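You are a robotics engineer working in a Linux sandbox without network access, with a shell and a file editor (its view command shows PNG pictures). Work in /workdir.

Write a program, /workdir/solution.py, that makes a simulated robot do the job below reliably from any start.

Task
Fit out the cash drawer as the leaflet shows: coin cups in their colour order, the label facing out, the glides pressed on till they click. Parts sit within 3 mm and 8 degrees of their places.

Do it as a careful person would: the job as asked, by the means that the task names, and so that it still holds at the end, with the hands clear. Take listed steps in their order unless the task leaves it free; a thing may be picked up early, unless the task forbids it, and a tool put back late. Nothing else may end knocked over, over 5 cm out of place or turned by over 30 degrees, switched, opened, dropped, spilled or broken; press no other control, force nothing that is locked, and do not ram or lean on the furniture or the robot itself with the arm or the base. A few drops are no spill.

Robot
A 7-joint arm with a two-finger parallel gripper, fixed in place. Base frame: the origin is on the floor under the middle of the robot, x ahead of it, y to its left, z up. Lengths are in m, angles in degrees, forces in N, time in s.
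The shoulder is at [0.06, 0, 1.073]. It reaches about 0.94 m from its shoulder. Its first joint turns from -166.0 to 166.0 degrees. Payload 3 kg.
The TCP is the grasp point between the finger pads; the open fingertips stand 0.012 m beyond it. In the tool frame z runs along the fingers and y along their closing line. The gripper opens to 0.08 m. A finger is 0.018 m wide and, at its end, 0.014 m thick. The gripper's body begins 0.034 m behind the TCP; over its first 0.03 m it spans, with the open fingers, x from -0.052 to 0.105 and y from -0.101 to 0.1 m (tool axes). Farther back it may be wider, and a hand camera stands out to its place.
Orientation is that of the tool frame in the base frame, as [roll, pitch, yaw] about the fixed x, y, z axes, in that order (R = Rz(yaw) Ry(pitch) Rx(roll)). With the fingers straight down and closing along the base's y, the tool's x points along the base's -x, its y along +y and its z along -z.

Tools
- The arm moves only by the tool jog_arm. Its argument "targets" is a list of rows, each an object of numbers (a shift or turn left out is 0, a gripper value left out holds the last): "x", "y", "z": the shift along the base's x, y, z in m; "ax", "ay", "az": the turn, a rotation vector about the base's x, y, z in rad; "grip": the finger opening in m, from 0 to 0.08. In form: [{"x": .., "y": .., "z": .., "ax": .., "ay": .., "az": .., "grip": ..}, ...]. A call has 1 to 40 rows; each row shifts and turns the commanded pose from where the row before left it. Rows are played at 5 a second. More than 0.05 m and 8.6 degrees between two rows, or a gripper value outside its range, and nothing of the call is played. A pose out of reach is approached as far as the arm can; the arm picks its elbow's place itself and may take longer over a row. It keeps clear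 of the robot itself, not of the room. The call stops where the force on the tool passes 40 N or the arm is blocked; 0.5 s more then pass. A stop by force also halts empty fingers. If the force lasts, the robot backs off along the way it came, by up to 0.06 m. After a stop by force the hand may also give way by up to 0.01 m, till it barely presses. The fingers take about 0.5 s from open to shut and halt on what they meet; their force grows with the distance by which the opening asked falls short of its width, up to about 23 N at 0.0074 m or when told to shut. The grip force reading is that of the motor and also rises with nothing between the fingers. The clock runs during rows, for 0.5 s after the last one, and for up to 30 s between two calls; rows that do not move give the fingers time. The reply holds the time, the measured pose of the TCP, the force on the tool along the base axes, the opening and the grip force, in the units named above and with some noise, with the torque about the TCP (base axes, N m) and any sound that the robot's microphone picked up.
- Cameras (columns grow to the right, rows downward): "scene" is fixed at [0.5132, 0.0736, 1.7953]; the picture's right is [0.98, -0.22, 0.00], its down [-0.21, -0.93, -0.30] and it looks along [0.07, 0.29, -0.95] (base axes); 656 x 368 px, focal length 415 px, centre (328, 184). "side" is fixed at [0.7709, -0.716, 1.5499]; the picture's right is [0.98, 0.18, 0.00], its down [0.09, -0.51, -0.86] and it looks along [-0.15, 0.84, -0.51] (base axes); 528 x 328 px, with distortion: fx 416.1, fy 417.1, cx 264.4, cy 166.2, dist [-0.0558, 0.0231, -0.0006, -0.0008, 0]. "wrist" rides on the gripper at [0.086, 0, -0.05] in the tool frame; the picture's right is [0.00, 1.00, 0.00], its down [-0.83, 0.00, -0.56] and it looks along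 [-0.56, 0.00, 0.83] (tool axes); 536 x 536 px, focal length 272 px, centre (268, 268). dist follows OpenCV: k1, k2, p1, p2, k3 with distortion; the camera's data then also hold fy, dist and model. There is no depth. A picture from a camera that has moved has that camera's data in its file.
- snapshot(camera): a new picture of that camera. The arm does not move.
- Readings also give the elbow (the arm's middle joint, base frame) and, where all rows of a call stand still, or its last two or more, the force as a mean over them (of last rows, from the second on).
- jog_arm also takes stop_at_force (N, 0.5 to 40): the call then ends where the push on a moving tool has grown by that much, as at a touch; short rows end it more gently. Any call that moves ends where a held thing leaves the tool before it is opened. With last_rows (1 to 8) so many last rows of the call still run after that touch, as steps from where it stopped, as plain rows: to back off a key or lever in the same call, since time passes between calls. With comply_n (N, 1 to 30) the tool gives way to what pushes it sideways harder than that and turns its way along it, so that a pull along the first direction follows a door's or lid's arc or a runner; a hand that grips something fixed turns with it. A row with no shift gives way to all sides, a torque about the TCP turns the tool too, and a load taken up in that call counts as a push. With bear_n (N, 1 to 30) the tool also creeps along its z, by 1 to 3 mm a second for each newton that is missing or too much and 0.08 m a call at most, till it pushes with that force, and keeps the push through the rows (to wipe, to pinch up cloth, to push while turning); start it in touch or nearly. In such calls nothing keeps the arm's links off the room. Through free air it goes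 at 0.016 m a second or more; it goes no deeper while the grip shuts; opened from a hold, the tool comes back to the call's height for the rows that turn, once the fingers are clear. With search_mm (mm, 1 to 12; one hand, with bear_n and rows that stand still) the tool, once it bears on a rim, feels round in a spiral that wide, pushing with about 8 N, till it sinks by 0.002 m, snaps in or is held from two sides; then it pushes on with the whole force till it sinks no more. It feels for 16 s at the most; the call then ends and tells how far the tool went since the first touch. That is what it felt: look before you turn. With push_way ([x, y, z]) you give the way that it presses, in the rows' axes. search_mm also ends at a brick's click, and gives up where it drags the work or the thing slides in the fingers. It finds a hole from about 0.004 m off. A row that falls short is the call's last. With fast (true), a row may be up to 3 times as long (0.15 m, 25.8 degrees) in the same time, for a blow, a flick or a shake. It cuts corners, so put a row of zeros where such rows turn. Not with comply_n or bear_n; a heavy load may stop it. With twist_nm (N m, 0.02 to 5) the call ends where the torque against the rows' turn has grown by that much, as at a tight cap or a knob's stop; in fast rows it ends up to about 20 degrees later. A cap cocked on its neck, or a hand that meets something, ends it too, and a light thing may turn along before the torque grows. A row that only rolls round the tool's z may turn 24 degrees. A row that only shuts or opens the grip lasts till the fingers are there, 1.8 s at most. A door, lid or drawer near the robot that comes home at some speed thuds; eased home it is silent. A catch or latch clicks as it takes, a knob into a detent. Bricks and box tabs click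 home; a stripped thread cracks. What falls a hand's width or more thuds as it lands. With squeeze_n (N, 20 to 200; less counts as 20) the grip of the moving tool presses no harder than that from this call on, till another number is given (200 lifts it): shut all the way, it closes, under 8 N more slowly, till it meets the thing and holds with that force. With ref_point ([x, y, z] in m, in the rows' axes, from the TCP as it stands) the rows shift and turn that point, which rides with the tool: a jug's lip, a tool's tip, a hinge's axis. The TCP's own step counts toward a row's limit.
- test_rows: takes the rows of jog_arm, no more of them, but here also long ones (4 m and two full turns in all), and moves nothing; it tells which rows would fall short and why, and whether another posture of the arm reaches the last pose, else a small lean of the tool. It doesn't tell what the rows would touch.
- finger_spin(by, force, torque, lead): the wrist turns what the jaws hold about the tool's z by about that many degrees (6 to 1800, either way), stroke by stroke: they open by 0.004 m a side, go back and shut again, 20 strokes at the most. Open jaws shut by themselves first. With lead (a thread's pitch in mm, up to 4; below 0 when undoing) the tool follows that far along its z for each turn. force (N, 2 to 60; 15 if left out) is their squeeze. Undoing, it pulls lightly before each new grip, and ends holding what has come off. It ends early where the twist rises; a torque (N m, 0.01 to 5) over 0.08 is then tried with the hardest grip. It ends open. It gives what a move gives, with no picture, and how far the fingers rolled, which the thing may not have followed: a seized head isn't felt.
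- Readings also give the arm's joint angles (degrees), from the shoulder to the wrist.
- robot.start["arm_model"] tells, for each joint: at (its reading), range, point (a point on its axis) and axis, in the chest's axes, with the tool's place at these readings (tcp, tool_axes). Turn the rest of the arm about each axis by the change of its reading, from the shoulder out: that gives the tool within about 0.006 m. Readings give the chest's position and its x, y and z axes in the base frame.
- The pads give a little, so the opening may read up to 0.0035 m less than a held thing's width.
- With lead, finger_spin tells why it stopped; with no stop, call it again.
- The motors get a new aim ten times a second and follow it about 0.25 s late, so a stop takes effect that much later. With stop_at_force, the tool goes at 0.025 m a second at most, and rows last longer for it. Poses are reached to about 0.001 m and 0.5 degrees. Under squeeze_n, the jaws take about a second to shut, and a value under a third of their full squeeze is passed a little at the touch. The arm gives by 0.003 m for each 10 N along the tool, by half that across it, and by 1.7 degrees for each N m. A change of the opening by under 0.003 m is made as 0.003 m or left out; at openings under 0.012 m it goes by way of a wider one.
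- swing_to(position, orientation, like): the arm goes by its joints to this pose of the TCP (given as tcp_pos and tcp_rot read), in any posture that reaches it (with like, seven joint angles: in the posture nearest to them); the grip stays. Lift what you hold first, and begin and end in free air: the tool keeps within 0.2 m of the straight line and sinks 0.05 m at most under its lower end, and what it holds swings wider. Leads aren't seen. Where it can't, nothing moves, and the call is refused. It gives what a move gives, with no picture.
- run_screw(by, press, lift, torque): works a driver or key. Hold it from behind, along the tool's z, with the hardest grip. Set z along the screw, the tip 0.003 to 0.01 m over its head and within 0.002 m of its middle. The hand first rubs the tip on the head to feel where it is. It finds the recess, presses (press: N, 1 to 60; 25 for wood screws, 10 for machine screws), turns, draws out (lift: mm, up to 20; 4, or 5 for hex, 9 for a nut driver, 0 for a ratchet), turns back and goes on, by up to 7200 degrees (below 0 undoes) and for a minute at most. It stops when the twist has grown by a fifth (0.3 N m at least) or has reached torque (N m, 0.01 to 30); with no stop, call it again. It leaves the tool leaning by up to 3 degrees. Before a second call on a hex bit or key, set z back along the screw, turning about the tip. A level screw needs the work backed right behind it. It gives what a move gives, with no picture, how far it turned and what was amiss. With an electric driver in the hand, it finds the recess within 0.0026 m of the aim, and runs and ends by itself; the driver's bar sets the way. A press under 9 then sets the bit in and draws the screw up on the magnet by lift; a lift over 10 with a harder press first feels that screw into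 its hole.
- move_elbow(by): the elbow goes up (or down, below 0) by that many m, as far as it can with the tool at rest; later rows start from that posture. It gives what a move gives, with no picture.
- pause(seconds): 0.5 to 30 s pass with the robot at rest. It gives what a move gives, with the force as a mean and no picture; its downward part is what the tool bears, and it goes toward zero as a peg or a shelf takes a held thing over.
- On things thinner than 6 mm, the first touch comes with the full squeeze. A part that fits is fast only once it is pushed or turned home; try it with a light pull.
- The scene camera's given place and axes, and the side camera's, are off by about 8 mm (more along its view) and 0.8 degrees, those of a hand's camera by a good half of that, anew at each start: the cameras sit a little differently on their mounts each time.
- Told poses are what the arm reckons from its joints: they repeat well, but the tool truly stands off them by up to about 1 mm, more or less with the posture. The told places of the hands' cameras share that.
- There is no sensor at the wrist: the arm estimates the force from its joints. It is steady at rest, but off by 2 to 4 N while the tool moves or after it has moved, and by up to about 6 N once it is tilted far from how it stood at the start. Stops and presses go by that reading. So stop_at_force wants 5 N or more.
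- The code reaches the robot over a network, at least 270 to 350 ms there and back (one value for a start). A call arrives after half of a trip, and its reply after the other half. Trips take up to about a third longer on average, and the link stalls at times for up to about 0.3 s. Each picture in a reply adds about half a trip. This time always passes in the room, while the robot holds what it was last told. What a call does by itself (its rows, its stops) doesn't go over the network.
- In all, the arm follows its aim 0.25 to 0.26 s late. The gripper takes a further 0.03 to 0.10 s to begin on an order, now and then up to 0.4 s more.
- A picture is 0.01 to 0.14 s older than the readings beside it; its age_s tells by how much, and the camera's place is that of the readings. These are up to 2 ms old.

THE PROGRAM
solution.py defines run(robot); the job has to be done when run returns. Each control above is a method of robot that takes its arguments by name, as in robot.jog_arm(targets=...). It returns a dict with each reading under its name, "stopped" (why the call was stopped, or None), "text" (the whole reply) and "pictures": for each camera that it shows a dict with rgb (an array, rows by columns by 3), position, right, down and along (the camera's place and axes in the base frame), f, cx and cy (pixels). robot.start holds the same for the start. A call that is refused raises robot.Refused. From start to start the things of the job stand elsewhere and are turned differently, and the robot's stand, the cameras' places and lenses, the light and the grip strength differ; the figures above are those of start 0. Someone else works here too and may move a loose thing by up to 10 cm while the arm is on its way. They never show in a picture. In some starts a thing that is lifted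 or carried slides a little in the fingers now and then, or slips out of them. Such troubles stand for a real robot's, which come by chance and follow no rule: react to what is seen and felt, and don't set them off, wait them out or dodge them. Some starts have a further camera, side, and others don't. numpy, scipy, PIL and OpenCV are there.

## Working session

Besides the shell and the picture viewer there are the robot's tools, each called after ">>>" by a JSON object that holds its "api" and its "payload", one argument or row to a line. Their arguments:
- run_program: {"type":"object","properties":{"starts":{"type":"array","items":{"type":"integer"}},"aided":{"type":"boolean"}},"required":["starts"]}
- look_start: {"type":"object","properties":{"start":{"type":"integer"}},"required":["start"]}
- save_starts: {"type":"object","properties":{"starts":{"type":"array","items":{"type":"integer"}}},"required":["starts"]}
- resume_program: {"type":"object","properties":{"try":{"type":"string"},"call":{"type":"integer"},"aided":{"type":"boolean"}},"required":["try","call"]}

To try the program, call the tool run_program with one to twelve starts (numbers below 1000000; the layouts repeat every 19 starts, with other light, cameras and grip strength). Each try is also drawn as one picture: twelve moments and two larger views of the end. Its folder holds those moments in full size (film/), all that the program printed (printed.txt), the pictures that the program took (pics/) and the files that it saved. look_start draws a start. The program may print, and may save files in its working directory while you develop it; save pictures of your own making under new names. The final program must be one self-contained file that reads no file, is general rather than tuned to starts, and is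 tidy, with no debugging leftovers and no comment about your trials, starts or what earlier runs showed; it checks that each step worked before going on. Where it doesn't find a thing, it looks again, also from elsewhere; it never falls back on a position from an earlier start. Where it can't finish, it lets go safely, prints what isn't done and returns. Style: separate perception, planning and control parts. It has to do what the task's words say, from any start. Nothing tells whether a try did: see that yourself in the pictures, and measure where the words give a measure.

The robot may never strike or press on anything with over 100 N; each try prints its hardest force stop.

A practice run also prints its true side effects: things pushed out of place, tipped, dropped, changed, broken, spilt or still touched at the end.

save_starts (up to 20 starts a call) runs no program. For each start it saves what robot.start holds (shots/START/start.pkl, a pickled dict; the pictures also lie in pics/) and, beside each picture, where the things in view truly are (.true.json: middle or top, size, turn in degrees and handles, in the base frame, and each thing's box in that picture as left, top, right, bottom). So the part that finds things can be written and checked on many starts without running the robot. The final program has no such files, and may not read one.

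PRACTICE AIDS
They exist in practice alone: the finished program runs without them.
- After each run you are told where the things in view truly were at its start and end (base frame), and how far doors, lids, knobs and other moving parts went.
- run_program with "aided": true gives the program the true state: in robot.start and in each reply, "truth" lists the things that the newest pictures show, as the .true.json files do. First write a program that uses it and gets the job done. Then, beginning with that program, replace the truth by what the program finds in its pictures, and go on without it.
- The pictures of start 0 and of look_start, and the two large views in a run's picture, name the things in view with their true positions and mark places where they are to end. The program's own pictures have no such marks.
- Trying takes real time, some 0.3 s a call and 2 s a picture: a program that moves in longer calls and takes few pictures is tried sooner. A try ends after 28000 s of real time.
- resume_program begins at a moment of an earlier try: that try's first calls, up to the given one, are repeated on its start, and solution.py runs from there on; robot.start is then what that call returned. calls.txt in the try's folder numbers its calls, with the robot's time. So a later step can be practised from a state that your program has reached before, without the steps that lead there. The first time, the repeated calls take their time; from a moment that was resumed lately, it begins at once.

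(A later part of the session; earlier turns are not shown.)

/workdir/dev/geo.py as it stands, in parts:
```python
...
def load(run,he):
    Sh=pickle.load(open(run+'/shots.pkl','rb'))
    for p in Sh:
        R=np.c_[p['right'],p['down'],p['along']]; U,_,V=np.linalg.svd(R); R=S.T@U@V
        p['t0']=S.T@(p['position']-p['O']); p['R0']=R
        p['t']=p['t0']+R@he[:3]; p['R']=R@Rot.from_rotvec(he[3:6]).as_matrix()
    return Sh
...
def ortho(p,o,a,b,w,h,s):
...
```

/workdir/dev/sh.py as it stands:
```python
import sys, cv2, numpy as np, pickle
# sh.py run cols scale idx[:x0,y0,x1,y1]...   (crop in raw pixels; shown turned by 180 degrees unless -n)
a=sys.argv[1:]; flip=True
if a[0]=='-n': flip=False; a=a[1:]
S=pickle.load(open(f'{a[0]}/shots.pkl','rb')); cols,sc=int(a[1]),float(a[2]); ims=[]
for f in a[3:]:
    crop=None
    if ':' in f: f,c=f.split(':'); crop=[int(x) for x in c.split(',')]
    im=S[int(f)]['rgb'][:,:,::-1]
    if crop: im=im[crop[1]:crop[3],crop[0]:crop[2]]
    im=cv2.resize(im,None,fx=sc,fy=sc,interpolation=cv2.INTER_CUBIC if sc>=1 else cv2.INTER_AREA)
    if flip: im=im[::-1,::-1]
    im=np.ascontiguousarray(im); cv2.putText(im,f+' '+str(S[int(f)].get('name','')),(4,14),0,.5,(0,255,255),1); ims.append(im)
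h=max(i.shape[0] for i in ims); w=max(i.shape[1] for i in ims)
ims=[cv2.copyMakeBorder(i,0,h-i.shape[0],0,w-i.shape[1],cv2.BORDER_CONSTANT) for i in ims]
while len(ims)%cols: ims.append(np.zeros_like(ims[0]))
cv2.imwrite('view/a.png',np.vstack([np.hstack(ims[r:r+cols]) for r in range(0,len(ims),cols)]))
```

```bash
cd /workdir; mkdir -p src
cat > src/10_geometry.py <<'E'
# ----------------------------------------------------------------------------
# Geometry helpers.  Lengths are in mm, angles in degrees, poses are 4x4.
# ----------------------------------------------------------------------------

X, Y, Z = np.eye(3)


def pose(position=(0, 0, 0), turn=(0, 0, 0)):
    """A pose from a position and a rotation vector."""
    T = np.eye(4)
    T[:3, :3] = cv2.Rodrigues(np.radians(np.asarray(turn, float)))[0]
    T[:3, 3] = position
    return T


def upright(x, y, z, yaw=0.0):
    return pose((x, y, z), (0, 0, yaw))


def offset(six):
    return pose(six[:3], six[3:6])


def inverse(T):
    out = np.eye(4)
    out[:3, :3] = T[:3, :3].T
    out[:3, 3] = -T[:3, :3].T @ T[:3, 3]
    return out


def apply(T, points):
    return np.asarray(points, float) @ T[:3, :3].T + T[:3, 3]


def turn_of(R):
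    """The rotation vector of a rotation matrix or pose."""
    return Rotation.from_matrix(R[:3, :3]).as_rotvec(degrees=True)


def yaw_of(T):
    return math.degrees(math.atan2(T[1, 0], T[0, 0]))


def tilt_of(T):
    return math.degrees(math.acos(np.clip(T[2, 2], -1, 1)))


def wrap(angle, period=360.0):
    return (angle + period / 2) % period - period / 2


def unit(v):
    v = np.asarray(v, float)
    return v / np.maximum(np.linalg.norm(v, axis=-1, keepdims=True), 1e-12)


def shifted(T, by):
    out = T.copy()
    out[:3, 3] += by
    return out


def grid(*axes):
    """All combinations of the values on the axes, one a row."""
    return np.stack(np.meshgrid(*axes, indexing="ij"), -1).reshape(-1, len(axes)).astype(float)


def span(half, step):
    n = int(round(half / step))
    return np.arange(-n, n + 1) * step


class Shape:
    """A rigid thing as a camera sees it: edges, round flanks, and solids that hide them."""

    def __init__(self, spacing=2.0):
        self.spacing = spacing
        self.points = np.zeros((0, 3))
        self.tangents = np.zeros((0, 3))
        self.curves = np.zeros(0, int)
        self.flanks = []
        self.solids = []

    def _add(self, points, tangents):
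        self.curves = np.r_[self.curves, np.full(len(points), self.curves.max(initial=-1) + 1)]
        self.points = np.vstack([self.points, points])
        self.tangents = np.vstack([self.tangents, unit(tangents)])
        return self

    def _stations(self, length):
        n = max(2, int(length / self.spacing))
        return (np.arange(n)[:, None] + 0.5) / n

    def line(self, a, b):
        a, b = np.array(a, float), np.array(b, float)
        s = self._stations(np.linalg.norm(b - a))
        return self._add(a + s * (b - a), np.tile(b - a, (len(s), 1)))

    def path(self, corners, closed=False):
        for a, b in zip(corners, list(corners[1:]) + ([corners[0]] if closed else [])):
            self.line(a, b)
        return self

    def ring(self, centre, radius, axes=(X, Y), arc=(0, 360)):
        n = max(int(abs(arc[1] - arc[0]) / 24), int(np.radians(abs(arc[1] - arc[0])) * radius / self.spacing))
        a = np.radians(arc[0] + (arc[1] - arc[0]) * (np.arange(n)[:, None] + 0.5) / n)
        return self._add(centre + radius * (np.cos(a) * axes[0] + np.sin(a) * axes[1]),
                         np.cos(a) * axes[1] - np.sin(a) * axes[0])

    def flank(self, a, b, radius, radius_b=None):
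        """The two outlines of a cylinder or cone from a to b."""
        self.flanks.append((np.array(a, float), np.array(b, float), radius, radius_b or radius))
        return self

    def hull(self, corners):
        self.solids.append(np.unique(ConvexHull(corners).equations.round(6), axis=0))
        return self

    def block(self, low, high):
        return self.hull(grid(*zip(low, high)))

    def rod(self, a, b, radius):
        a, b = np.array(a, float), np.array(b, float)
        side = np.linalg.svd((b - a)[None])[2][1:]
        turn = np.radians(np.arange(0, 360, 30))
        rim = radius * np.c_[np.cos(turn), np.sin(turn)] @ side
        return self.hull(np.vstack([a + rim, b + rim]))

    def box(self, low, high):
        """A solid block with all its edges."""
        corners = grid(*zip(low, high))
        for i, j in itertools.combinations(range(8), 2):
            if np.count_nonzero(corners[i] != corners[j]) == 1:
                self.line(corners[i], corners[j])
        return self.block(low, high)

    def hides(self, points, eye, margin=-0.3):
        """Which points have one of the solids, grown by margin, between them and the eye."""
        hidden = np.zeros(len(points), bool)
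        for planes in self.solids:
            at_point = points @ planes[:, :3].T + planes[:, 3] - margin
            at_eye = planes[:, :3] @ eye + planes[:, 3] - margin
            cross = at_point / np.where(at_point == at_eye, 1e-9, at_point - at_eye)
            enter = np.where(at_point > 0, np.where(at_eye > 0, 2, cross), 0).max(1)
            leave = np.where((at_point <= 0) & (at_eye > 0), cross, 1).min(1)
            hidden |= enter < leave
        return hidden

    def outline(self, eye):
        """Points, tangents and curve numbers of all that shows from the eye."""
        points, tangents, curves = [self.points], [self.tangents], [self.curves]
        number = self.curves.max(initial=-1)
        for a, b, ra, rb in self.flanks:
            axis = unit(b - a)
            across = (eye - a) - axis * ((eye - a) @ axis)
            cos = max(ra, rb) / max(np.linalg.norm(across), 1e-6)
            s = self._stations(np.linalg.norm(b - a))
            for side in (-1, 1):
                number += 1
                if cos < 0.8:
                    out = cos * unit(across) + side * math.sqrt(1 - cos ** 2) * np.cross(axis, unit(across))
                    start, run = a + ra * out, b - a + (rb - ra) * out
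                    points.append(start + s * run)
                    tangents.append(np.tile(unit(run), (len(s), 1)))
                    curves.append(np.full(len(s), number))
        points, tangents, curves = np.vstack(points), np.vstack(tangents), np.concatenate(curves)
        shown = ~self.hides(points, eye)
        return points[shown], tangents[shown], curves[shown]
E
cat > dev/m1.py <<'E'
from geo import *
he=np.load('dev/he0.npy')
Sh=load('runs/005_start0',he); S4=load('runs/004_start0',he)
def tool(p):
    q=dict(p); Rt=S.T@Rot.from_euler('xyz',p['rot'],degrees=True).as_matrix(); t=S.T@(np.array(p['tcp'])-p['O'])
    q['t']=Rt.T@(p['t']-t); q['R']=Rt.T@p['R']; return q
U,V,Z=np.eye(3)
ims=[ortho(tool(Sh[0]),(9,-45,25),V,-Z,90,70,5.5),ortho(tool(Sh[13]),(9,0,25),V,-Z,90,70,5.5),ortho(tool(Sh[12]),(15,-45,50),V,-Z,90,70,5.5)]
ims+=[ortho(tool(Sh[9]),(31,-20,40),V,-Z,90,70,5.5),ortho(S4[31],(290,30,754),U,V,90,70,5.5),ortho(S4[29],(200,145,788),U,V,90,70,5.5)]
grid(ims,3)
E
python3 dev/m1.py
```

```text
(no output)
```

View /workdir/view/a.png

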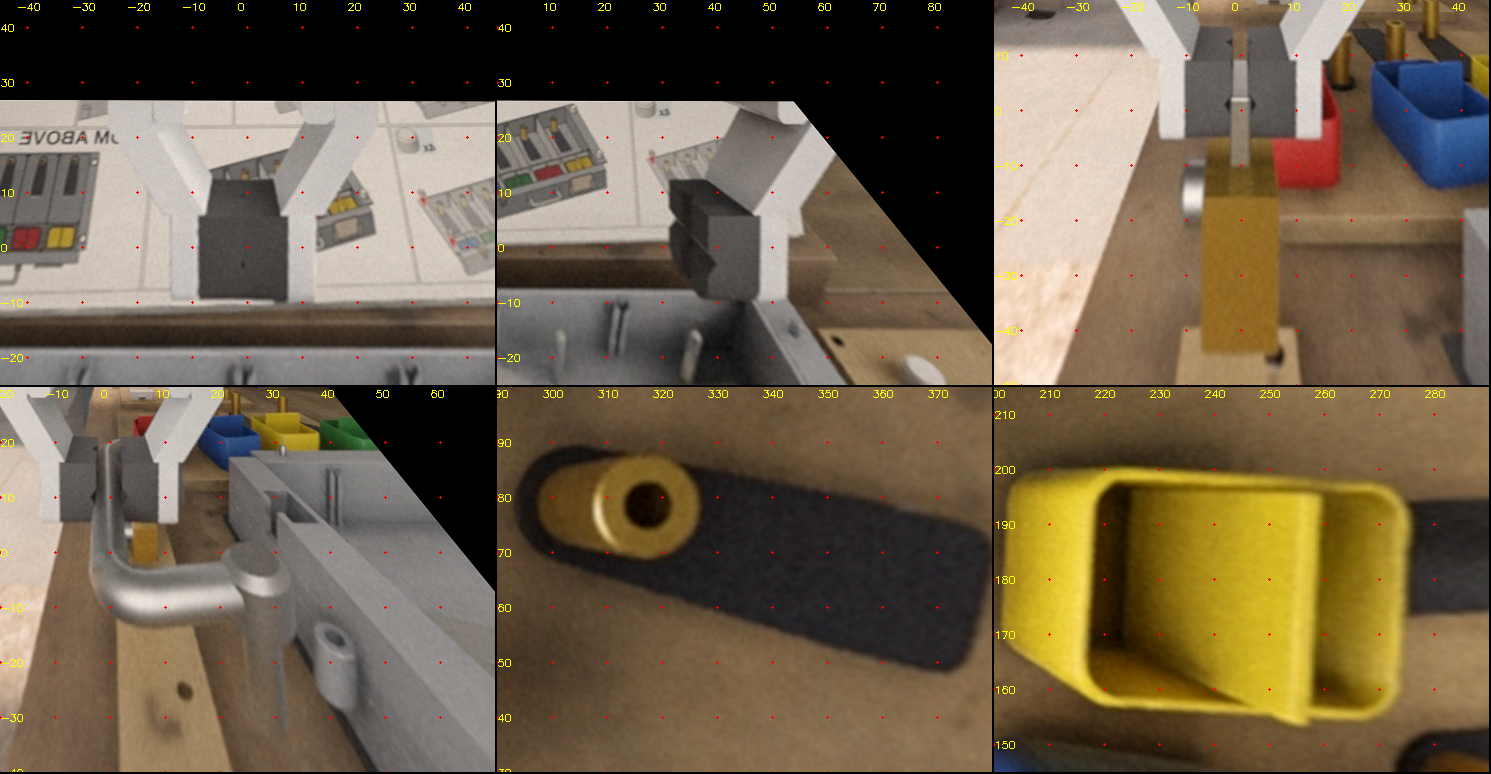

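```bash
cd /workdir; cat > src/00_head.py <<'E'
"""Fits out the cash drawer as its leaflet shows.

The program has four parts: the shapes of the things, perception (finding those shapes in
pictures), planning (grasps that the arm can reach and that touch nothing) and control (the arm
and the steps of the job).
"""

import itertools
import math

import cv2
import numpy as np
from scipy.ndimage import map_coordinates
from scipy.optimize import least_squares
from scipy.spatial import ConvexHull
from scipy.spatial.transform import Rotation

E
cat > src/30_pictures.py <<'E'
# ----------------------------------------------------------------------------
# Perception: pictures, and fitting shapes to their edges
# ----------------------------------------------------------------------------

class Picture:
    """A camera picture with its pose and, for the hand camera, the hand that shows in it."""

    def __init__(self, data, tool=None, opening=None):
        self.rgb = np.asarray(data["rgb"])
        self.size = np.array(self.rgb.shape[1::-1])
        u, _, vt = np.linalg.svd(np.c_[data["right"], data["down"], data["along"]])
        self.told = np.eye(4)
        self.told[:3, :3] = u @ vt
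        self.told[:3, 3] = 1000 * np.asarray(data["position"])
        self.camera = self.told
        self.focal = np.array([data["f"], data.get("fy", data["f"])])
        self.centre = np.array([data["cx"], data["cy"]]) - 0.5
        self.distortion = data.get("dist")
        self.tool, self.opening = tool, opening
        self.blockers = [] if tool is None else [(finger_shape(opening), tool)]
        self.tone = np.sqrt(self.rgb.astype(np.float32) + 8) * 16
        self._gradients = {}

    def mounted(self, correction):
        """Applies the correction of the camera's mount."""
        self.camera = self.told @ correction
        return self

    @property
    def eye(self):
        return self.camera[:3, 3]

    def pixels(self, local):
        """Pixels of points given in the camera's frame."""
        n = local[..., :2] / np.maximum(local[..., 2:], 1e-3)
        if self.distortion is not None:
            r2 = np.minimum((n ** 2).sum(-1, keepdims=True), 1.5)
            n = n * (1 + self.distortion[0] * r2 + self.distortion[1] * r2 ** 2)
        return n * self.focal + self.centre

    def project(self, points):
        return self.pixels(apply(inverse(self.camera), points))

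    def rays(self, pixels):
        n = (np.asarray(pixels, float) - self.centre) / self.focal
        return np.concatenate([n, np.ones_like(n[..., :1])], -1) @ self.camera[:3, :3].T

    def on_level(self, pixels, z):
        """Where the rays through the pixels meet the level z."""
        rays = self.rays(pixels)
        return self.eye + rays * (z - self.eye[2]) / np.minimum(rays[..., 2:], -1e-6)

    def inside(self, pixels, border=5):
        return ((pixels > border) & (pixels < self.size - 1 - border)).all(-1)

    def shows(self, points, others=()):
        """Which points lie in the picture with neither the hand nor the other things before them."""
        shown = self.inside(self.project(points))
        for shape, T in itertools.chain(self.blockers, others):
            back = inverse(T)
            shown[shown] = ~shape.hides(apply(back, points[shown]), apply(back, self.eye), shape.margin)
        return shown

    def colours(self, points):
        """The colours at points of the base frame."""
        px = self.project(points).astype(np.float32).reshape(-1, points.shape[-2], 2)
        return cv2.remap(self.rgb, px, None, cv2.INTER_LINEAR).reshape(points.shape).astype(np.float32)

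    def gradients(self, blur):
        """Products of the colour gradients (xx, xy, yy), from which contrast in any direction follows."""
        if blur not in self._gradients:
            smooth = cv2.GaussianBlur(self.tone, (0, 0), blur)
            gx, gy = (cv2.Sobel(smooth, cv2.CV_32F, *d) / 8 for d in ((1, 0), (0, 1)))
            self._gradients[blur] = np.dstack([(a * b).mean(2) for a, b in ((gx, gx), (gx, gy), (gy, gy))])
        return self._gradients[blur]

    def contrast(self, pixels, normals, blur):
        """From 0 to 1: how clearly an edge with these normals passes through the pixels."""
        px = pixels.astype(np.float32).reshape(-1, pixels.shape[-2], 2)
        g = cv2.remap(self.gradients(blur), px, None, cv2.INTER_LINEAR).reshape(pixels.shape[:-1] + (3,))
        nx, ny = normals[..., 0], normals[..., 1]
        across = g[..., 0] * nx * nx + 2 * g[..., 1] * nx * ny + g[..., 2] * ny * ny
        clear = np.sqrt(np.maximum(across - 2 * (g[..., 0] + g[..., 2] - across), 0))
        return clear / (clear + 6.0 / (0.8 + blur))

    def edges_near(self, pixels, normals, reach):
        """For each pixel, the distance along its normal to the edge that stands out, and its strength."""
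        steps = span(reach + 1.5, 0.5)
        along = normals[:, ::-1] * (1, -1)
        px = (pixels[:, None, None] + steps[:, None, None] * normals[:, None, None]
              + span(2, 1)[:, None] * along[:, None, None])
        samples = cv2.remap(self.tone, px.astype(np.float32).reshape(len(px), -1, 2), None,
                            cv2.INTER_CUBIC, borderMode=cv2.BORDER_REPLICATE)
        profile = samples.reshape(len(px), len(steps), -1, 3).mean(2)
        slope = (profile[:, 4:] - profile[:, :-4] + profile[:, 3:-1] - profile[:, 1:-3]) / 3
        slope, steps = np.sqrt((slope ** 2).mean(2)), steps[2:-2]
        left, mid, right = slope[:, :-2], slope[:, 1:-1], slope[:, 2:]
        merit = np.where((mid >= left) & (mid > right), mid, 0)
        best = (np.sqrt(merit) * np.exp(-0.5 * (steps[1:-1] / (0.8 * reach)) ** 2)).argmax(1)
        left, mid, right, merit = (a[np.arange(len(px)), best] for a in (left, mid, right, merit))
        fine = 0.25 * (left - right) / np.minimum(left - 2 * mid + right, -1e-6)
        return steps[1:-1][best] + np.clip(fine, -0.25, 0.25), merit


class Sighting:
    """The part of a shape's outline that shows in a picture when the shape stands at a pose."""

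    def __init__(self, picture, shape, T, others=()):
        self.picture = picture
        points, tangents, curves = shape.outline(apply(inverse(T), picture.eye))
        self.total = len(points)
        shown = picture.shows(apply(T, points), others)
        self.points, self.tangents, self.curves = points[shown], tangents[shown], curves[shown]

    def image(self, T):
        """Pixels and their normals for a pose, or for a stack of poses, in the base frame."""
        local = inverse(self.picture.camera) @ T
        R, t = np.swapaxes(local[..., :3, :3], -1, -2), local[..., None, :3, 3]
        pixels = self.picture.pixels(self.points @ R + t)
        run = self.picture.pixels((self.points + 0.1 * self.tangents) @ R + t) - pixels
        return pixels, unit(run[..., ::-1] * (1, -1))

    def scores(self, poses, blur):
        """Mean edge contrast along the outline for each pose."""
        if len(self.points) == 0:
            return np.zeros(len(poses))
        chunks = np.array_split(poses, 1 + len(poses) * len(self.points) // 200000)
        return np.concatenate([self.picture.contrast(*self.image(c), blur).mean(1) for c in chunks])

    def match(self, T, reach):
        """Pairs the outline with the nearest edges of the picture."""
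        self.pixels, self.normals = self.image(T)
        self.distance, self.strength = np.zeros(0), np.zeros(0)
        if len(self.points):
            self.distance, self.strength = self.picture.edges_near(self.pixels, self.normals, reach)
        self.weight = np.clip((self.strength - 1.0) / 4.0, 0, 1)
        return self

    def misfit(self, T):
        pixels = self.picture.pixels(apply(inverse(self.picture.camera) @ T, self.points))
        return ((pixels - self.pixels) * self.normals).sum(1) - self.distance


class Fit:
    """What a fit found: its parameters, their spread, and the share of the outline that was seen."""

    def __init__(self, x, spread, support, count):
        self.x, self.spread, self.support, self.count = x, spread, support, count


def fit_edges(views, placement, prior, start=None, reaches=(4, 2.5, 2)):
    """Finds the parameters that lay shapes on the pictures' edges.

    views are (picture, shape, hiding things); placement(x) gives one pose for each of them;
    prior is the spread that each parameter is expected to have about zero.
    """
    prior = np.asarray(prior, float)
    x = np.zeros(len(prior)) if start is None else np.array(start, float)
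    for reach in reaches:
        seen = [Sighting(p, shape, T, others).match(T, reach)
                for (p, shape, others), T in zip(views, placement(x))]

        def misfit(at):
            return np.concatenate([s.misfit(T) for s, T in zip(seen, placement(at))])

        trust = np.concatenate([s.weight for s in seen])
        error = misfit(x)
        J = np.stack([(misfit(x + 0.01 * e) - error) / 0.01 for e in np.eye(len(x))], 1)
        step = np.zeros(len(x))
        for scale in np.geomspace(reach / 2, reach / 4, 8):
            w = 2.0 * trust / (1 + ((error + J @ step) / scale) ** 2) ** 2
            H = J.T @ (J * w[:, None]) + np.diag(prior ** -2)
            step = -np.linalg.solve(H, J.T @ (w * error) + x / prior ** 2)
        x, error = x + step, error + J @ step
    good = (abs(error) < 1.0) & (trust > 0.2)
    return Fit(x, np.sqrt(np.diag(np.linalg.inv(H))), good.mean() if len(good) else 0.0, int(good.sum()))
E
cat > src/20_shapes.py <<'E'
# ----------------------------------------------------------------------------
# The shapes of the things
# ----------------------------------------------------------------------------

def finger_shape(opening):
    """The two fingers, in the tool frame."""
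    shape, gap = Shape(), opening / 2
    shape.margin = 0.0
    for side in (-1, 1):
        shape.block((-10, side * (gap - 0.3), -10), (10, side * (gap + 14.5), 12))
        shape.hull(np.vstack([grid((-10.5, 10.5), side * (gap + np.array([5, 15.5])), [-6]),
                              grid((-12, 12), side * (gap + np.array([13, 27])), [-24]),
                              grid((-12, 12), side * (gap + np.array([13, 29])), [-40])]))
    return shape
E
sed -i 's/        self.solids = \[\]/        self.solids = []\n        self.margin = 0.7/' src/10_geometry.py
cat > dev/lib.py <<'E'
import glob, pickle, sys, os
_src=''.join(open(f).read()+'\n\n' for f in sorted(glob.glob('/workdir/src/[0-9]*.py')))
open('/workdir/dev/_all.py','w').write(_src)
exec(compile(_src,'/workdir/dev/_all.py','exec'))
np.set_printoptions(suppress=True,linewidth=200,precision=2)
def tool_of(p):
    T=np.eye(4); T[:3,:3]=Rotation.from_euler('xyz',p['rot'],degrees=True).as_matrix(); T[:3,3]=1000*np.array(p['tcp']); return T
def load_shots(run):
    out=[]
    for p in pickle.load(open(run+'/shots.pkl','rb')):
        q=Picture(p,tool_of(p),p['opening']*1000); q.name=p['name']; q.O=p['O']*1000; q.truth=p.get('truth'); out.append(q)
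    return out
def draw(pic,items,scale=3,crop=None,pad=25,flip=True,label=None):
    px=[]
    for it in items:
        s=Sighting(pic,*it); px.append(s.image(it[1])[0])
    if crop is None:
        a=np.vstack(px+[np.zeros((0,2))]); crop=(0,0,*pic.size) if len(a)==0 else (*np.maximum(a.min(0)-pad,0).astype(int),*np.minimum(a.max(0)+pad,pic.size).astype(int))
    if scale>20: scale=scale/max(crop[2]-crop[0],crop[3]-crop[1])
    im=cv2.resize(pic.rgb[crop[1]:crop[3],crop[0]:crop[2],::-1],None,fx=scale,fy=scale,interpolation=cv2.INTER_CUBIC)
    for a,c in zip(px,itertools.cycle([(0,0,255),(0,255,0),(255,0,255),(255,255,0)])):
        for q in (a-crop[:2]+.5)*scale-.5: cv2.circle(im,tuple((q*16).round().astype(int)),13,c,-1,cv2.LINE_AA,4)
    if flip: im=np.ascontiguousarray(im[::-1,::-1])
    if label is not None: cv2.putText(im,str(label),(3,13),0,.45,(0,255,255),1)
    return im
def mont(ims,cols,out='/workdir/view/a.png'):
    h=max(i.shape[0] for i in ims); w=max(i.shape[1] for i in ims)
    ims=[cv2.copyMakeBorder(i,0,h-i.shape[0]+2,0,w-i.shape[1]+2,cv2.BORDER_CONSTANT) for i in ims]
    while len(ims)%cols: ims.append(np.zeros_like(ims[0]))
    cv2.imwrite(out,np.vstack([np.hstack(ims[r:r+cols]) for r in range(0,len(ims),cols)]))
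def parametric(build,P,views,prior=2.0,reaches=(5,3,2,2),quiet=False):
    """offline: fit named dimensions. build(dict)->Shape; views: (picture,T or func(P)->T,others)"""
    names=list(P); x0=np.array([P[k] for k in names],float); x=x0.copy()
    for reach in reaches:
        def outl(xx):
            d=dict(zip(names,xx)); return build(d),d
        sh,d=outl(x); seen=[]
        for p,T,o in views:
            TT=T(d) if callable(T) else T; seen.append(Sighting(p,sh,TT,o).match(TT,reach))
        err=np.concatenate([-s.distance for s in seen]); tr=np.concatenate([s.weight for s in seen]); J=[]
        from scipy.spatial import cKDTree
        for e in np.eye(len(x)):
            sh2,d2=outl(x+1e-3*e); col=[]
            for s,(p,T,o) in zip(seen,views):
                TT=T(d2) if callable(T) else T
                if not len(s.points): continue
                pts=sh2.outline(apply(inverse(TT),p.eye))[0]; dd,i=cKDTree(pts).query(s.points)
                col.append(np.where(dd<.02,((p.project(apply(TT,pts[i]))-s.pixels)*s.normals).sum(1)/1e-3,0))
            J.append(np.concatenate(col))
        J=np.array(J).T; step=np.zeros(len(x))
        for sc in np.geomspace(reach/2,reach/3,8):
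            w=tr/(1+((err+J@step)/sc)**2)**2; H=J.T@(J*w[:,None])+np.eye(len(x))/prior**2
            step=-np.linalg.solve(H,J.T@(w*err)+(x-x0)/prior**2)
        x=x+step
    sd=np.sqrt(np.diag(np.linalg.inv(H)))
    if not quiet: print(' '.join(f'{k}={a:.2f}({b:.2f})' for k,a,b in zip(names,x,sd)),'| med',np.median(abs(err[tr>.5])).round(2))
    return dict(zip(names,x))
E
cat > dev/m2.py <<'E'
from lib import *
Sh=load_shots('runs/004_start0'); he=np.load('dev/he0.npy'); M=pose(he[:3]*1000,np.degrees(he[3:]))
D=upright(*Sh[0].O[:2],740,-45)@upright(0,201.3,0)
def build(P):
    g=type('g',(),P); s=Shape(3.01); top=g.top
    s.line((-140,g.vf,top),(72,g.vf,top)).line((100,g.vf,top),(148,g.vf,top))
    s.line((-140,g.vfi,top),(140,g.vfi,top)).line((-140,g.vri,g.topr),(140,g.vri,g.topr)).line((-140,g.vro,g.topr),(140,g.vro,g.topr))
    for k,fl,ui,fe in((-1,g.fll,g.uil,g.fel),(1,g.flr,g.uir,g.fer)):
        s.line((fl,-97,g.zfl),(fl,98,g.zfl)).line((ui,-97,g.tops),(ui,97,g.tops)).line((fe,-120,top),(fe,-102,top))
    s.path([(g.m0,g.p0,top),(g.pl,g.p0,top),(g.pl,g.p1,top),(g.pr,g.p1,top),(g.pr,g.p0,top),(g.m1,g.p0,top)])
    s.line((-140,g.vf,g.zb),(140,g.vf,g.zb))
    for u in (g.s0,g.s1): s.ring((u,g.sv,g.sz),g.sri).flank((u,g.sv,16),(u,g.sv,33),g.sro)
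    s.block((-152,-121.5,3),(152,-101,52.5)).block((-165,-100,49),(-143,103,51.5)).block((143,-100,49),(165,103,51.5))
    return s
P=dict(top=53,topr=53,tops=53,zfl=52,vf=-122.3,vfi=-100.3,vri=100,vro=103,fll=-165,flr=165,uil=-142.5,uir=142.5,fel=-152.5,fer=152.5,m0=83.5,m1=96,pl=74.7,pr=105,p0=-118.3,p1=-104.3,zb=3,s0=-31.5,s1=31.5,sv=-129,sz=36,sri=3,sro=6.5)
ids=[0,9,10,11,12,13,14,15,16,17,18,19,20,27,28,29,30,34,35,36,37,38,39,43,44,45]
V=[Sh[i].mounted(M) for i in ids]
for it in range(3):
    P=parametric(build,P,[(p,D,()) for p in V],quiet=it<2); sh=build(P)
    f=fit_edges([(p,sh,()) for p in V],lambda x:[p.camera@inverse(offset(x[:6]))@inverse(p.camera)@D@upright(*x[6:]) for p in V],[3,3,3,.3,.3,.3,1,1,1,.3])
    M=M@offset(f.x[:6]); D=D@upright(*f.x[6:]); [p.mounted(M) for p in Sh]; print(f.x,f.support)
print(M[:3,3],turn_of(M),D[:3,3],yaw_of(D)); pickle.dump((M,D),open('dev/md0.pkl','wb'))
for i,p in zip(ids,V):
    f=fit_edges([(p,sh,())],lambda x:[D@upright(*x)],[1,1,1,.1]); print(i,p.name,f.x,f.spread,round(f.support,2))
mont([draw(Sh[i],[(sh,D)],1.4,crop=(0,0,536,400)) for i in (0,16)],2)
E
python3 dev/m2.py
```

```text
[-0.01 -0.5   0.4  -0.01  0.08 -0.02 -0.2  -0.   -0.67  0.06] 0.8814903486458178
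[ 0.07 -0.2   0.2  -0.   -0.   -0.   -0.06  0.01 -0.3   0.02] 0.8907875185735513
top=53.02(0.02) topr=54.26(0.05) tops=52.97(0.05) zfl=53.00(0.05) vf=-123.11(0.03) vfi=-100.65(0.03) vri=99.69(0.06) vro=103.34(0.06) fll=-164.41(0.05) flr=163.60(0.04) uil=-143.53(0.04) uir=143.20(0.03) fel=-152.64(0.12) fer=151.66(0.12) m0=83.50(2.00) m1=96.00(2.00) pl=74.28(0.10) pr=104.61(0.11) p0=-118.91(0.10) p1=-104.61(0.08) zb=3.34(0.05) s0=-32.37(0.07) s1=31.55(0.06) sv=-129.15(0.07) sz=37.12(0.08) sri=2.92(0.05) sro=6.80(0.05) | med 0.33
[ 0.05 -0.03  0.12  0.01 -0.01  0.    0.01  0.02 -0.1  -0.  ] 0.8320667560721204
[-0.37 -4.44  7.83] [ 0.06  0.31 -0.39] [614.18 458.53 738.93] -44.92752269921703
0 over [ 0.13 -0.11  1.   -0.04] [0.06 0.05 0.1  0.03] 0.82
9 leaf [ 0.17  1.84 -0.09 -0.  ] [0.12 0.31 0.4  0.06] 0.79
10 leaf [-0.   -0.84 -0.98 -0.01] [1.   0.54 0.76 0.03] 1.0
11 leaf [ 0.26  2.11 -0.4  -0.03] [0.31 0.35 0.46 0.05] 0.85
12 rear [ 0.43  1.51 -0.29 -0.06] [0.09 0.32 0.22 0.04] 0.82
13 rear [ 0.    0.35  0.49 -0.  ] [1.   0.81 0.58 0.05] 0.67
14 rear [-0.21  1.33 -0.11 -0.01] [0.1  0.34 0.23 0.04] 0.86
15 front [-0.34  0.22 -0.54  0.01] [0.06 0.09 0.08 0.03] 0.8
16 front [-0.07  0.23 -0.04  0.03] [0.07 0.05 0.05 0.02] 0.86
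17 front [ 0.04  0.06 -0.09 -0.  ] [0.05 0.08 0.06 0.03] 0.91
18 frontlow [-0.08  0.02 -0.08  0.03] [0.09 0.12 0.04 0.05] 0.9
19 frontlow [-0.07  0.13 -0.11  0.03] [0.11 0.1  0.04 0.04] 0.92
20 frontlow [ 0.   -0.08  0.08 -0.04] [0.08 0.13 0.05 0.05] 0.89
27 rside [ 0.09 -0.07 -0.12  0.06] [0.19 0.1  0.16 0.04] 1.0
28 rside [ 0.62  0.05 -0.14  0.03] [0.41 0.19 0.35 0.05] 0.98
29 cups [ 0.02 -0.    0.09 -0.02] [0.02 1.   0.18 0.02] 0.99
30 cups [-0.36  0.27  2.66 -0.  ] [0.1  0.22 0.3  0.08] 0.91
34 lockside [ 0.15  0.21 -0.21  0.  ] [0.13 0.1  0.1  0.05] 0.92
35 pullside [-0.15 -0.   -0.07  0.04] [0.16 0.1  0.09 0.03] 0.93
36 lside [-0.28 -0.49 -0.38 -0.11] [0.28 0.16 0.23 0.04] 1.0
37 lside [ 0.18 -0.22 -0.03 -0.16] [0.43 0.17 0.36 0.05] 0.84
38 div [-0.41  0.   -0.64 -0.1 ] [0.14 1.   0.24 0.03] 0.99
39 div [-0.    0.05 -0.73 -0.05] [0.18 0.15 0.25 0.07] 0.82
43 frontin [ 0.03 -0.32  0.06 -0.04] [0.13 0.34 0.25 0.04] 0.98
44 frontin [ 0.16  0.58  0.53 -0.03] [0.37 0.39 0.29 0.03] 1.0
45 frontin [-0.11  0.1  -0.04  0.02] [0.08 0.2  0.15 0.04] 0.99
```

View /workdir/view/a.png

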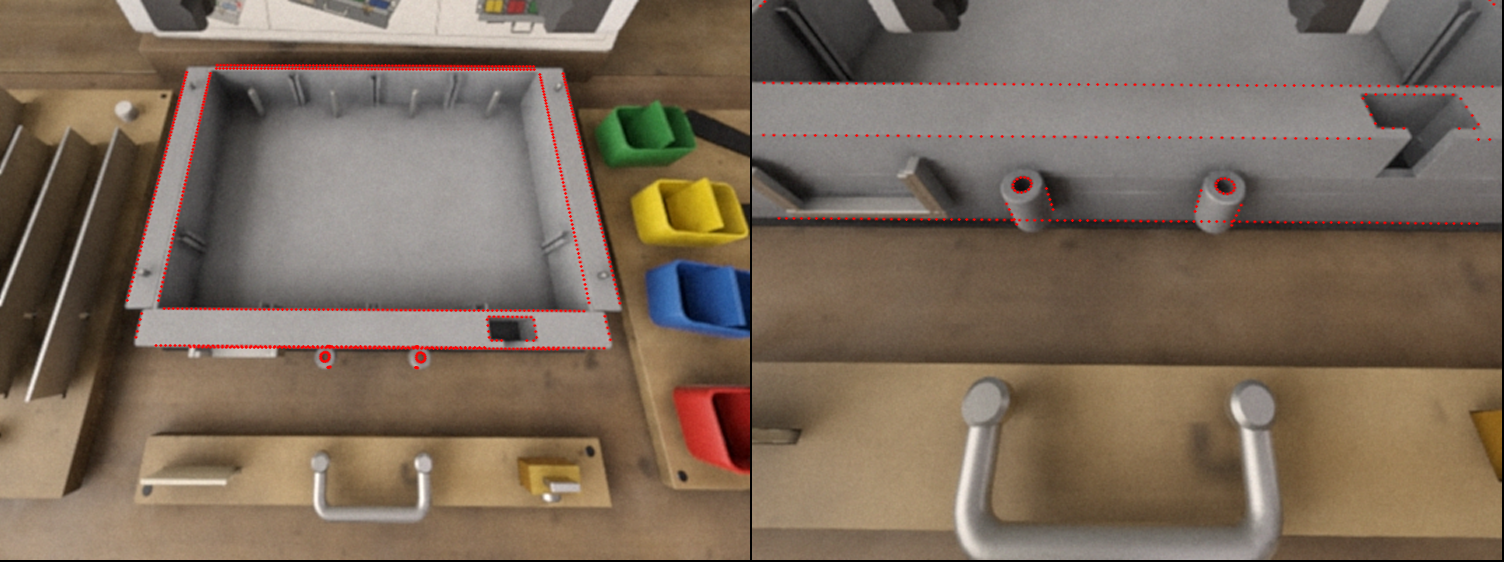

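```bash
cd /workdir; python3 - <<'E'
s=open('dev/lib.py').read()
i=s.index('def parametric')
s=s[:i]+'''def parametric(build,P,views,prior=2.0,reaches=(5,3,2,2),quiet=False,free=None,mount=None):
    """offline: fit named dimensions. build(dict)->Shape; views: (picture,T or func(P)->T,others).
    free=(mm,deg): per-view camera errors kept in picture.err; mount: dict with 'M' refined too"""
    from scipy.spatial import cKDTree
    names=list(P); x0=np.array([P[k] for k in names],float); x=x0.copy(); n=len(x); nv=len(views)
    for p,_,_ in views:
        if not hasattr(p,'err'): p.err=np.zeros(6)
    for reach in reaches:
        if mount is not None:
            for p,_,_ in views: p.camera=p.told@mount['M']@offset(p.err)
        def outl(xx):
            d=dict(zip(names,xx)); return build(type('g',(),d)),d
        sh,d=outl(x); seen=[]; Ts=[]
        for p,T,o in views:
            TT=T(d) if callable(T) else T; Ts.append(TT); seen.append(Sighting(p,sh,TT,o).match(TT,reach))
        err=np.concatenate([-s.distance for s in seen]); tr=np.concatenate([s.weight for s in seen]); J=[]
        for e in np.eye(n):
            sh2,d2=outl(x+1e-3*e); col=[]; sh2.solids=[]
            for s,(p,T,o) in zip(seen,views):
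                TT=T(d2) if callable(T) else T
                if not len(s.points): continue
                pts=sh2.outline(apply(inverse(TT),p.eye))[0]; dd,i=cKDTree(pts).query(s.points)
                col.append(np.where(dd<.02,((p.project(apply(TT,pts[i]))-s.pixels)*s.normals).sum(1)/1e-3,0))
            J.append(np.concatenate(col))
        J=np.array(J).T; pr=np.full(n,prior); cur=x-x0
        if free:
            B=np.zeros((len(err),6*nv+6)); k=0
            for j,(s,T) in enumerate(zip(seen,Ts)):
                c=s.picture.camera; m=len(s.points)
                for a,e in enumerate(np.eye(6)):
                    B[k:k+m,6*j+a]=B[k:k+m,6*nv+a]=(s.misfit(c@inverse(offset(.01*e))@inverse(c)@T)-s.misfit(T))/.01
                k+=m
            J=np.c_[J,B]; pr=np.r_[pr,np.tile(np.repeat(free,3),nv),np.repeat(mount.get('sd',(3,.3)),3)]; cur=np.r_[cur,np.concatenate([p.err for p,_,_ in views]),np.zeros(6)]
        step=np.zeros(len(pr))
        for sc in np.geomspace(reach/2,reach/3,6):
            w=tr/(1+((err+J@step)/sc)**2)**2; H=J.T@(J*w[:,None])+np.diag(pr**-2.)
            step=-np.linalg.solve(H,J.T@(w*err)+cur/pr**2)
        x=x+step[:n]
        if free:
            for j,(p,_,_) in enumerate(views): p.err=p.err+step[n+6*j:n+6*j+6]
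            mount['M']=mount['M']@offset(step[-6:])
    if mount is not None:
        for p,_,_ in views: p.camera=p.told@mount['M']@offset(p.err)
    sd=np.sqrt(np.diag(np.linalg.inv(H)))
    if not quiet: print(' '.join(f'{k}={a:.2f}'+(f'({b:.1f})' if b>.15 else '') for k,a,b in zip(names,x,sd)),'| med',np.median(abs(err[tr>.5])).round(2))
    return dict(zip(names,x))
'''
open('dev/lib.py','w').write(s)
E
cat > dev/m2.py <<'E'
from lib import *
Sh=load_shots('runs/004_start0'); he=np.load('dev/he0.npy'); mount={'M':pose(he[:3]*1000,np.degrees(he[3:]))}
D=upright(*Sh[0].O[:2],740,-45)@upright(0,201.3,0)
def build(g):
    s=Shape(2.513); top=53; h=g.h
    s.line((-140,g.vf,top),(72,g.vf,top)).line((100,g.vf,top),(148,g.vf,top))
    s.line((-140,-h,top),(140,-h,top)).line((-140,h,g.topr),(140,h,g.topr)).line((-140,g.vro,g.topr),(140,g.vro,g.topr))
    for k in (-1,1):
        s.line((k*g.fl,-97,g.zfl),(k*g.fl,98,g.zfl)).line((k*g.ui,-97,g.tops),(k*g.ui,97,g.tops)).line((k*g.fe,-120,top),(k*g.fe,-102,top))
        s.ring((k*g.su,g.sv,g.sz),g.sri).flank((k*g.su,g.sv,16),(k*g.su,g.sv,33),g.sro).rod((k*32,-129,14),(k*32,-129,35.5),6.5)
        for v in (g.tv0,g.tv1): s.flank((k*g.tu,v,54),(k*g.tu,v,59),g.tr).ring((k*g.tu,v,g.tz),g.tr2)
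        for u in (g.n0,g.n1): s.flank((k*u,g.nv,10),(k*u,g.nv,36),g.nr)
        for j in (-1,1):
            for w in (g.gi,g.go): s.line((k*g.gsu,g.gv+j*w,10),(k*g.gsu,g.gv+j*w,42))
    for u in (-g.gu,0,g.gu):
        for j in (-1,1):
            for w in (g.gi,g.go):
                for k in (-1,1): s.line((u+j*w,k*g.gd,10),(u+j*w,k*g.gd,42))
    s.path([(g.m0,g.p0,top),(g.pl,g.p0,top),(g.pl,g.p1,top),(g.pr,g.p1,top),(g.pr,g.p0,top),(g.m1,g.p0,top)])
    for m in (g.m0,g.m1): s.line((m,g.vf,35),(m,g.vf,52))
    s.line((-140,g.vf,g.zb),(140,g.vf,g.zb))
    for j in (-1,1):
        for w in (g.ho,g.hi): s.line((g.hu+j*w,g.hv,19),(g.hu+j*w,g.hv,41))
    s.line((g.hu-26,g.hv,g.hb),(g.hu+26,g.hv,g.hb)).line((g.hu-21,g.hv,g.hb1),(g.hu+21,g.hv,g.hb1))
    s.block((-152,-121.5,3),(152,-101,52.5)).block((-163,-100,49),(-144,103,51.5)).block((144,-100,49),(163,103,51.5)).block((-145,101,3),(145,103,52))
    for u,v,l in ((g.du,g.dv,99),(g.du-g.dp,g.dv,99),(g.du-2*g.dp,g.dv,99),(g.du-3*g.dp,g.dv1,142)):
        for j in (-1,1): s.line((u+j*g.dt,v-l+1,g.dz),(u+j*g.dt,v+l-1,g.dz)).line((u,v+j*l,20),(u,v+j*l,48))
        s.block((u-.7,v-l+.3,5),(u+.7,v+l-.3,48.5))
    s.box((g.lu-25,g.lv-1,17),(g.lu+25,g.lv+1,g.lz))
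    s.box((g.ku-g.kw,g.kv-g.kd,17),(g.ku+g.kw,g.kv+g.kd,g.kz)).box((g.ku-g.tw,g.kv-g.td,g.kz),(g.ku+g.tw,g.kv+g.td,g.kt))
    return s
P=dict(ox=0,oy=0,topr=53,tops=53,zfl=52,vf=-122.3,h=100,vro=103,fl=164.5,ui=143,fe=152.5,m0=83.5,m1=96,pl=74.7,pr=105,p0=-118.3,p1=-104.3,zb=3,su=32,sv=-129,sz=36,sri=3,sro=6.5,
 tu=155.5,tv0=-76,tv1=83,tr=2.5,tr2=2,tz=61,n0=35.7,n1=107,nv=84,nr=2.5,gi=1.25,go=4.3,gsu=138,gv=-47.7,gu=71.5,gd=95,hu=-90,ho=28.5,hi=22,hv=-127.5,hb=14,hb1=18,
 du=-212,dp=40,dv=-55.3,dv1=-53.3,dz=49,dt=1,lu=-110,lv=-195,lz=43,ku=110,kv=-195,kw=15,kd=7,kz=35,tw=8,td=2,kt=49)
ids=[0,9,11,12,13,14,15,16,17,18,19,20,21,23,27,28,30,34,35,36,37,38,39,40,41,42,43,44,45,46,48]
V=[(Sh[i],lambda d:D@upright(d['ox'],d['oy'],0),()) for i in ids]
P=parametric(build,P,V,free=(.35,.04),mount=mount,reaches=(5,4,3,3,2,2,2))
M=mount['M']; D=D@upright(P['ox'],P['oy'],0); print(M[:3,3],turn_of(M),D[:3,3]); pickle.dump((M,D,P,{i:Sh[i].err for i in ids}),open('dev/md0.pkl','wb'))
for i in ids: print(i,D[:3,:3].T@Sh[i].camera[:3,:3]@Sh[i].err[:3],end=' ')
sh=build(type('g',(),P))
mont([draw(Sh[i],[(sh,D)],1.7,crop=(40,30,500,400)) for i in (14,20,23,39)],2)
E
time python3 dev/m2.py
```

```text
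ox=-0.32 oy=0.27 topr=54.22 tops=52.86 zfl=52.76 vf=-123.36 h=100.94 vro=100.99 fl=164.32 ui=143.47 fe=152.25 m0=83.31 m1=95.91 pl=74.48 pr=104.89 p0=-119.25 p1=-104.88 zb=3.27 su=31.97 sv=-129.59 sz=37.24 sri=2.97 sro=6.80 tu=155.16 tv0=-77.95 tv1=81.92 tr=2.37 tr2=1.61 tz=60.94 n0=35.99 n1=108.07 nv=82.81 nr=3.05 gi=1.05 go=4.63 gsu=138.14 gv=-48.13 gu=72.05 gd=94.20 hu=-90.50 ho=27.87 hi=22.26 hv=-127.59 hb=13.95 hb1=17.06 du=-212.41 dp=39.97 dv=-56.17 dv1=-54.36(0.2) dz=48.86 dt=1.47 lu=-110.13 lv=-196.30 lz=43.17 ku=109.83 kv=-196.12 kw=14.98 kd=7.11 kz=35.28 tw=7.67 td=1.92 kt=48.95 | med 0.24
[-0.28 -3.91  6.84] [ 0.01  0.21 -0.35] [614.31 458.76 740.  ]
0 [-0.06 -0.05 -0.46] 9 [-0.11  0.25 -0.29] 11 [ 0.2   0.02 -0.32] 12 [-0.16  0.    0.12] 13 [-0.12 -0.07  0.23] 14 [ 0.24  0.22 -0.07] 15 [-0.08  0.05 -0.06] 16 [-0.02 -0.65  0.02] 17 [-0.07 -0.42 -0.09] 18 [-0.09  0.19  0.11] 19 [0.06 0.37 0.17] 20 [0.18 0.17 0.12] 21 [-0.23  0.01  0.01] 23 [-0.21 -0.1   0.  ] 27 [ 0.09 -0.15 -0.07] 28 [-0.09 -0.54 -0.28] 30 [ 0.65 -0.31 -0.34] 34 [-0.03 -0.24  0.17] 35 [0.28 0.13 0.09] 36 [-0.31 -0.12 -0.49] 37 [-0.08 -0.44 -0.28] 38 [ 0.14 -0.06  0.03] 39 [-0.29 -0.01  0.08] 40 [-0.09 -0.2   0.28] 41 [-0.03  0.09  0.32] 42 [ 0.05  0.24 -0.08] 43 [0.17 0.62 0.15] 44 [0.2  1.31 0.85] 45 [0.13 0.48 0.54] 46 [-0.09 -0.58 -0.07] 48 [-0.24 -0.25 -0.05] 
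real	0m38.809s
user	0m40.023s
sys	0m0.958s
```

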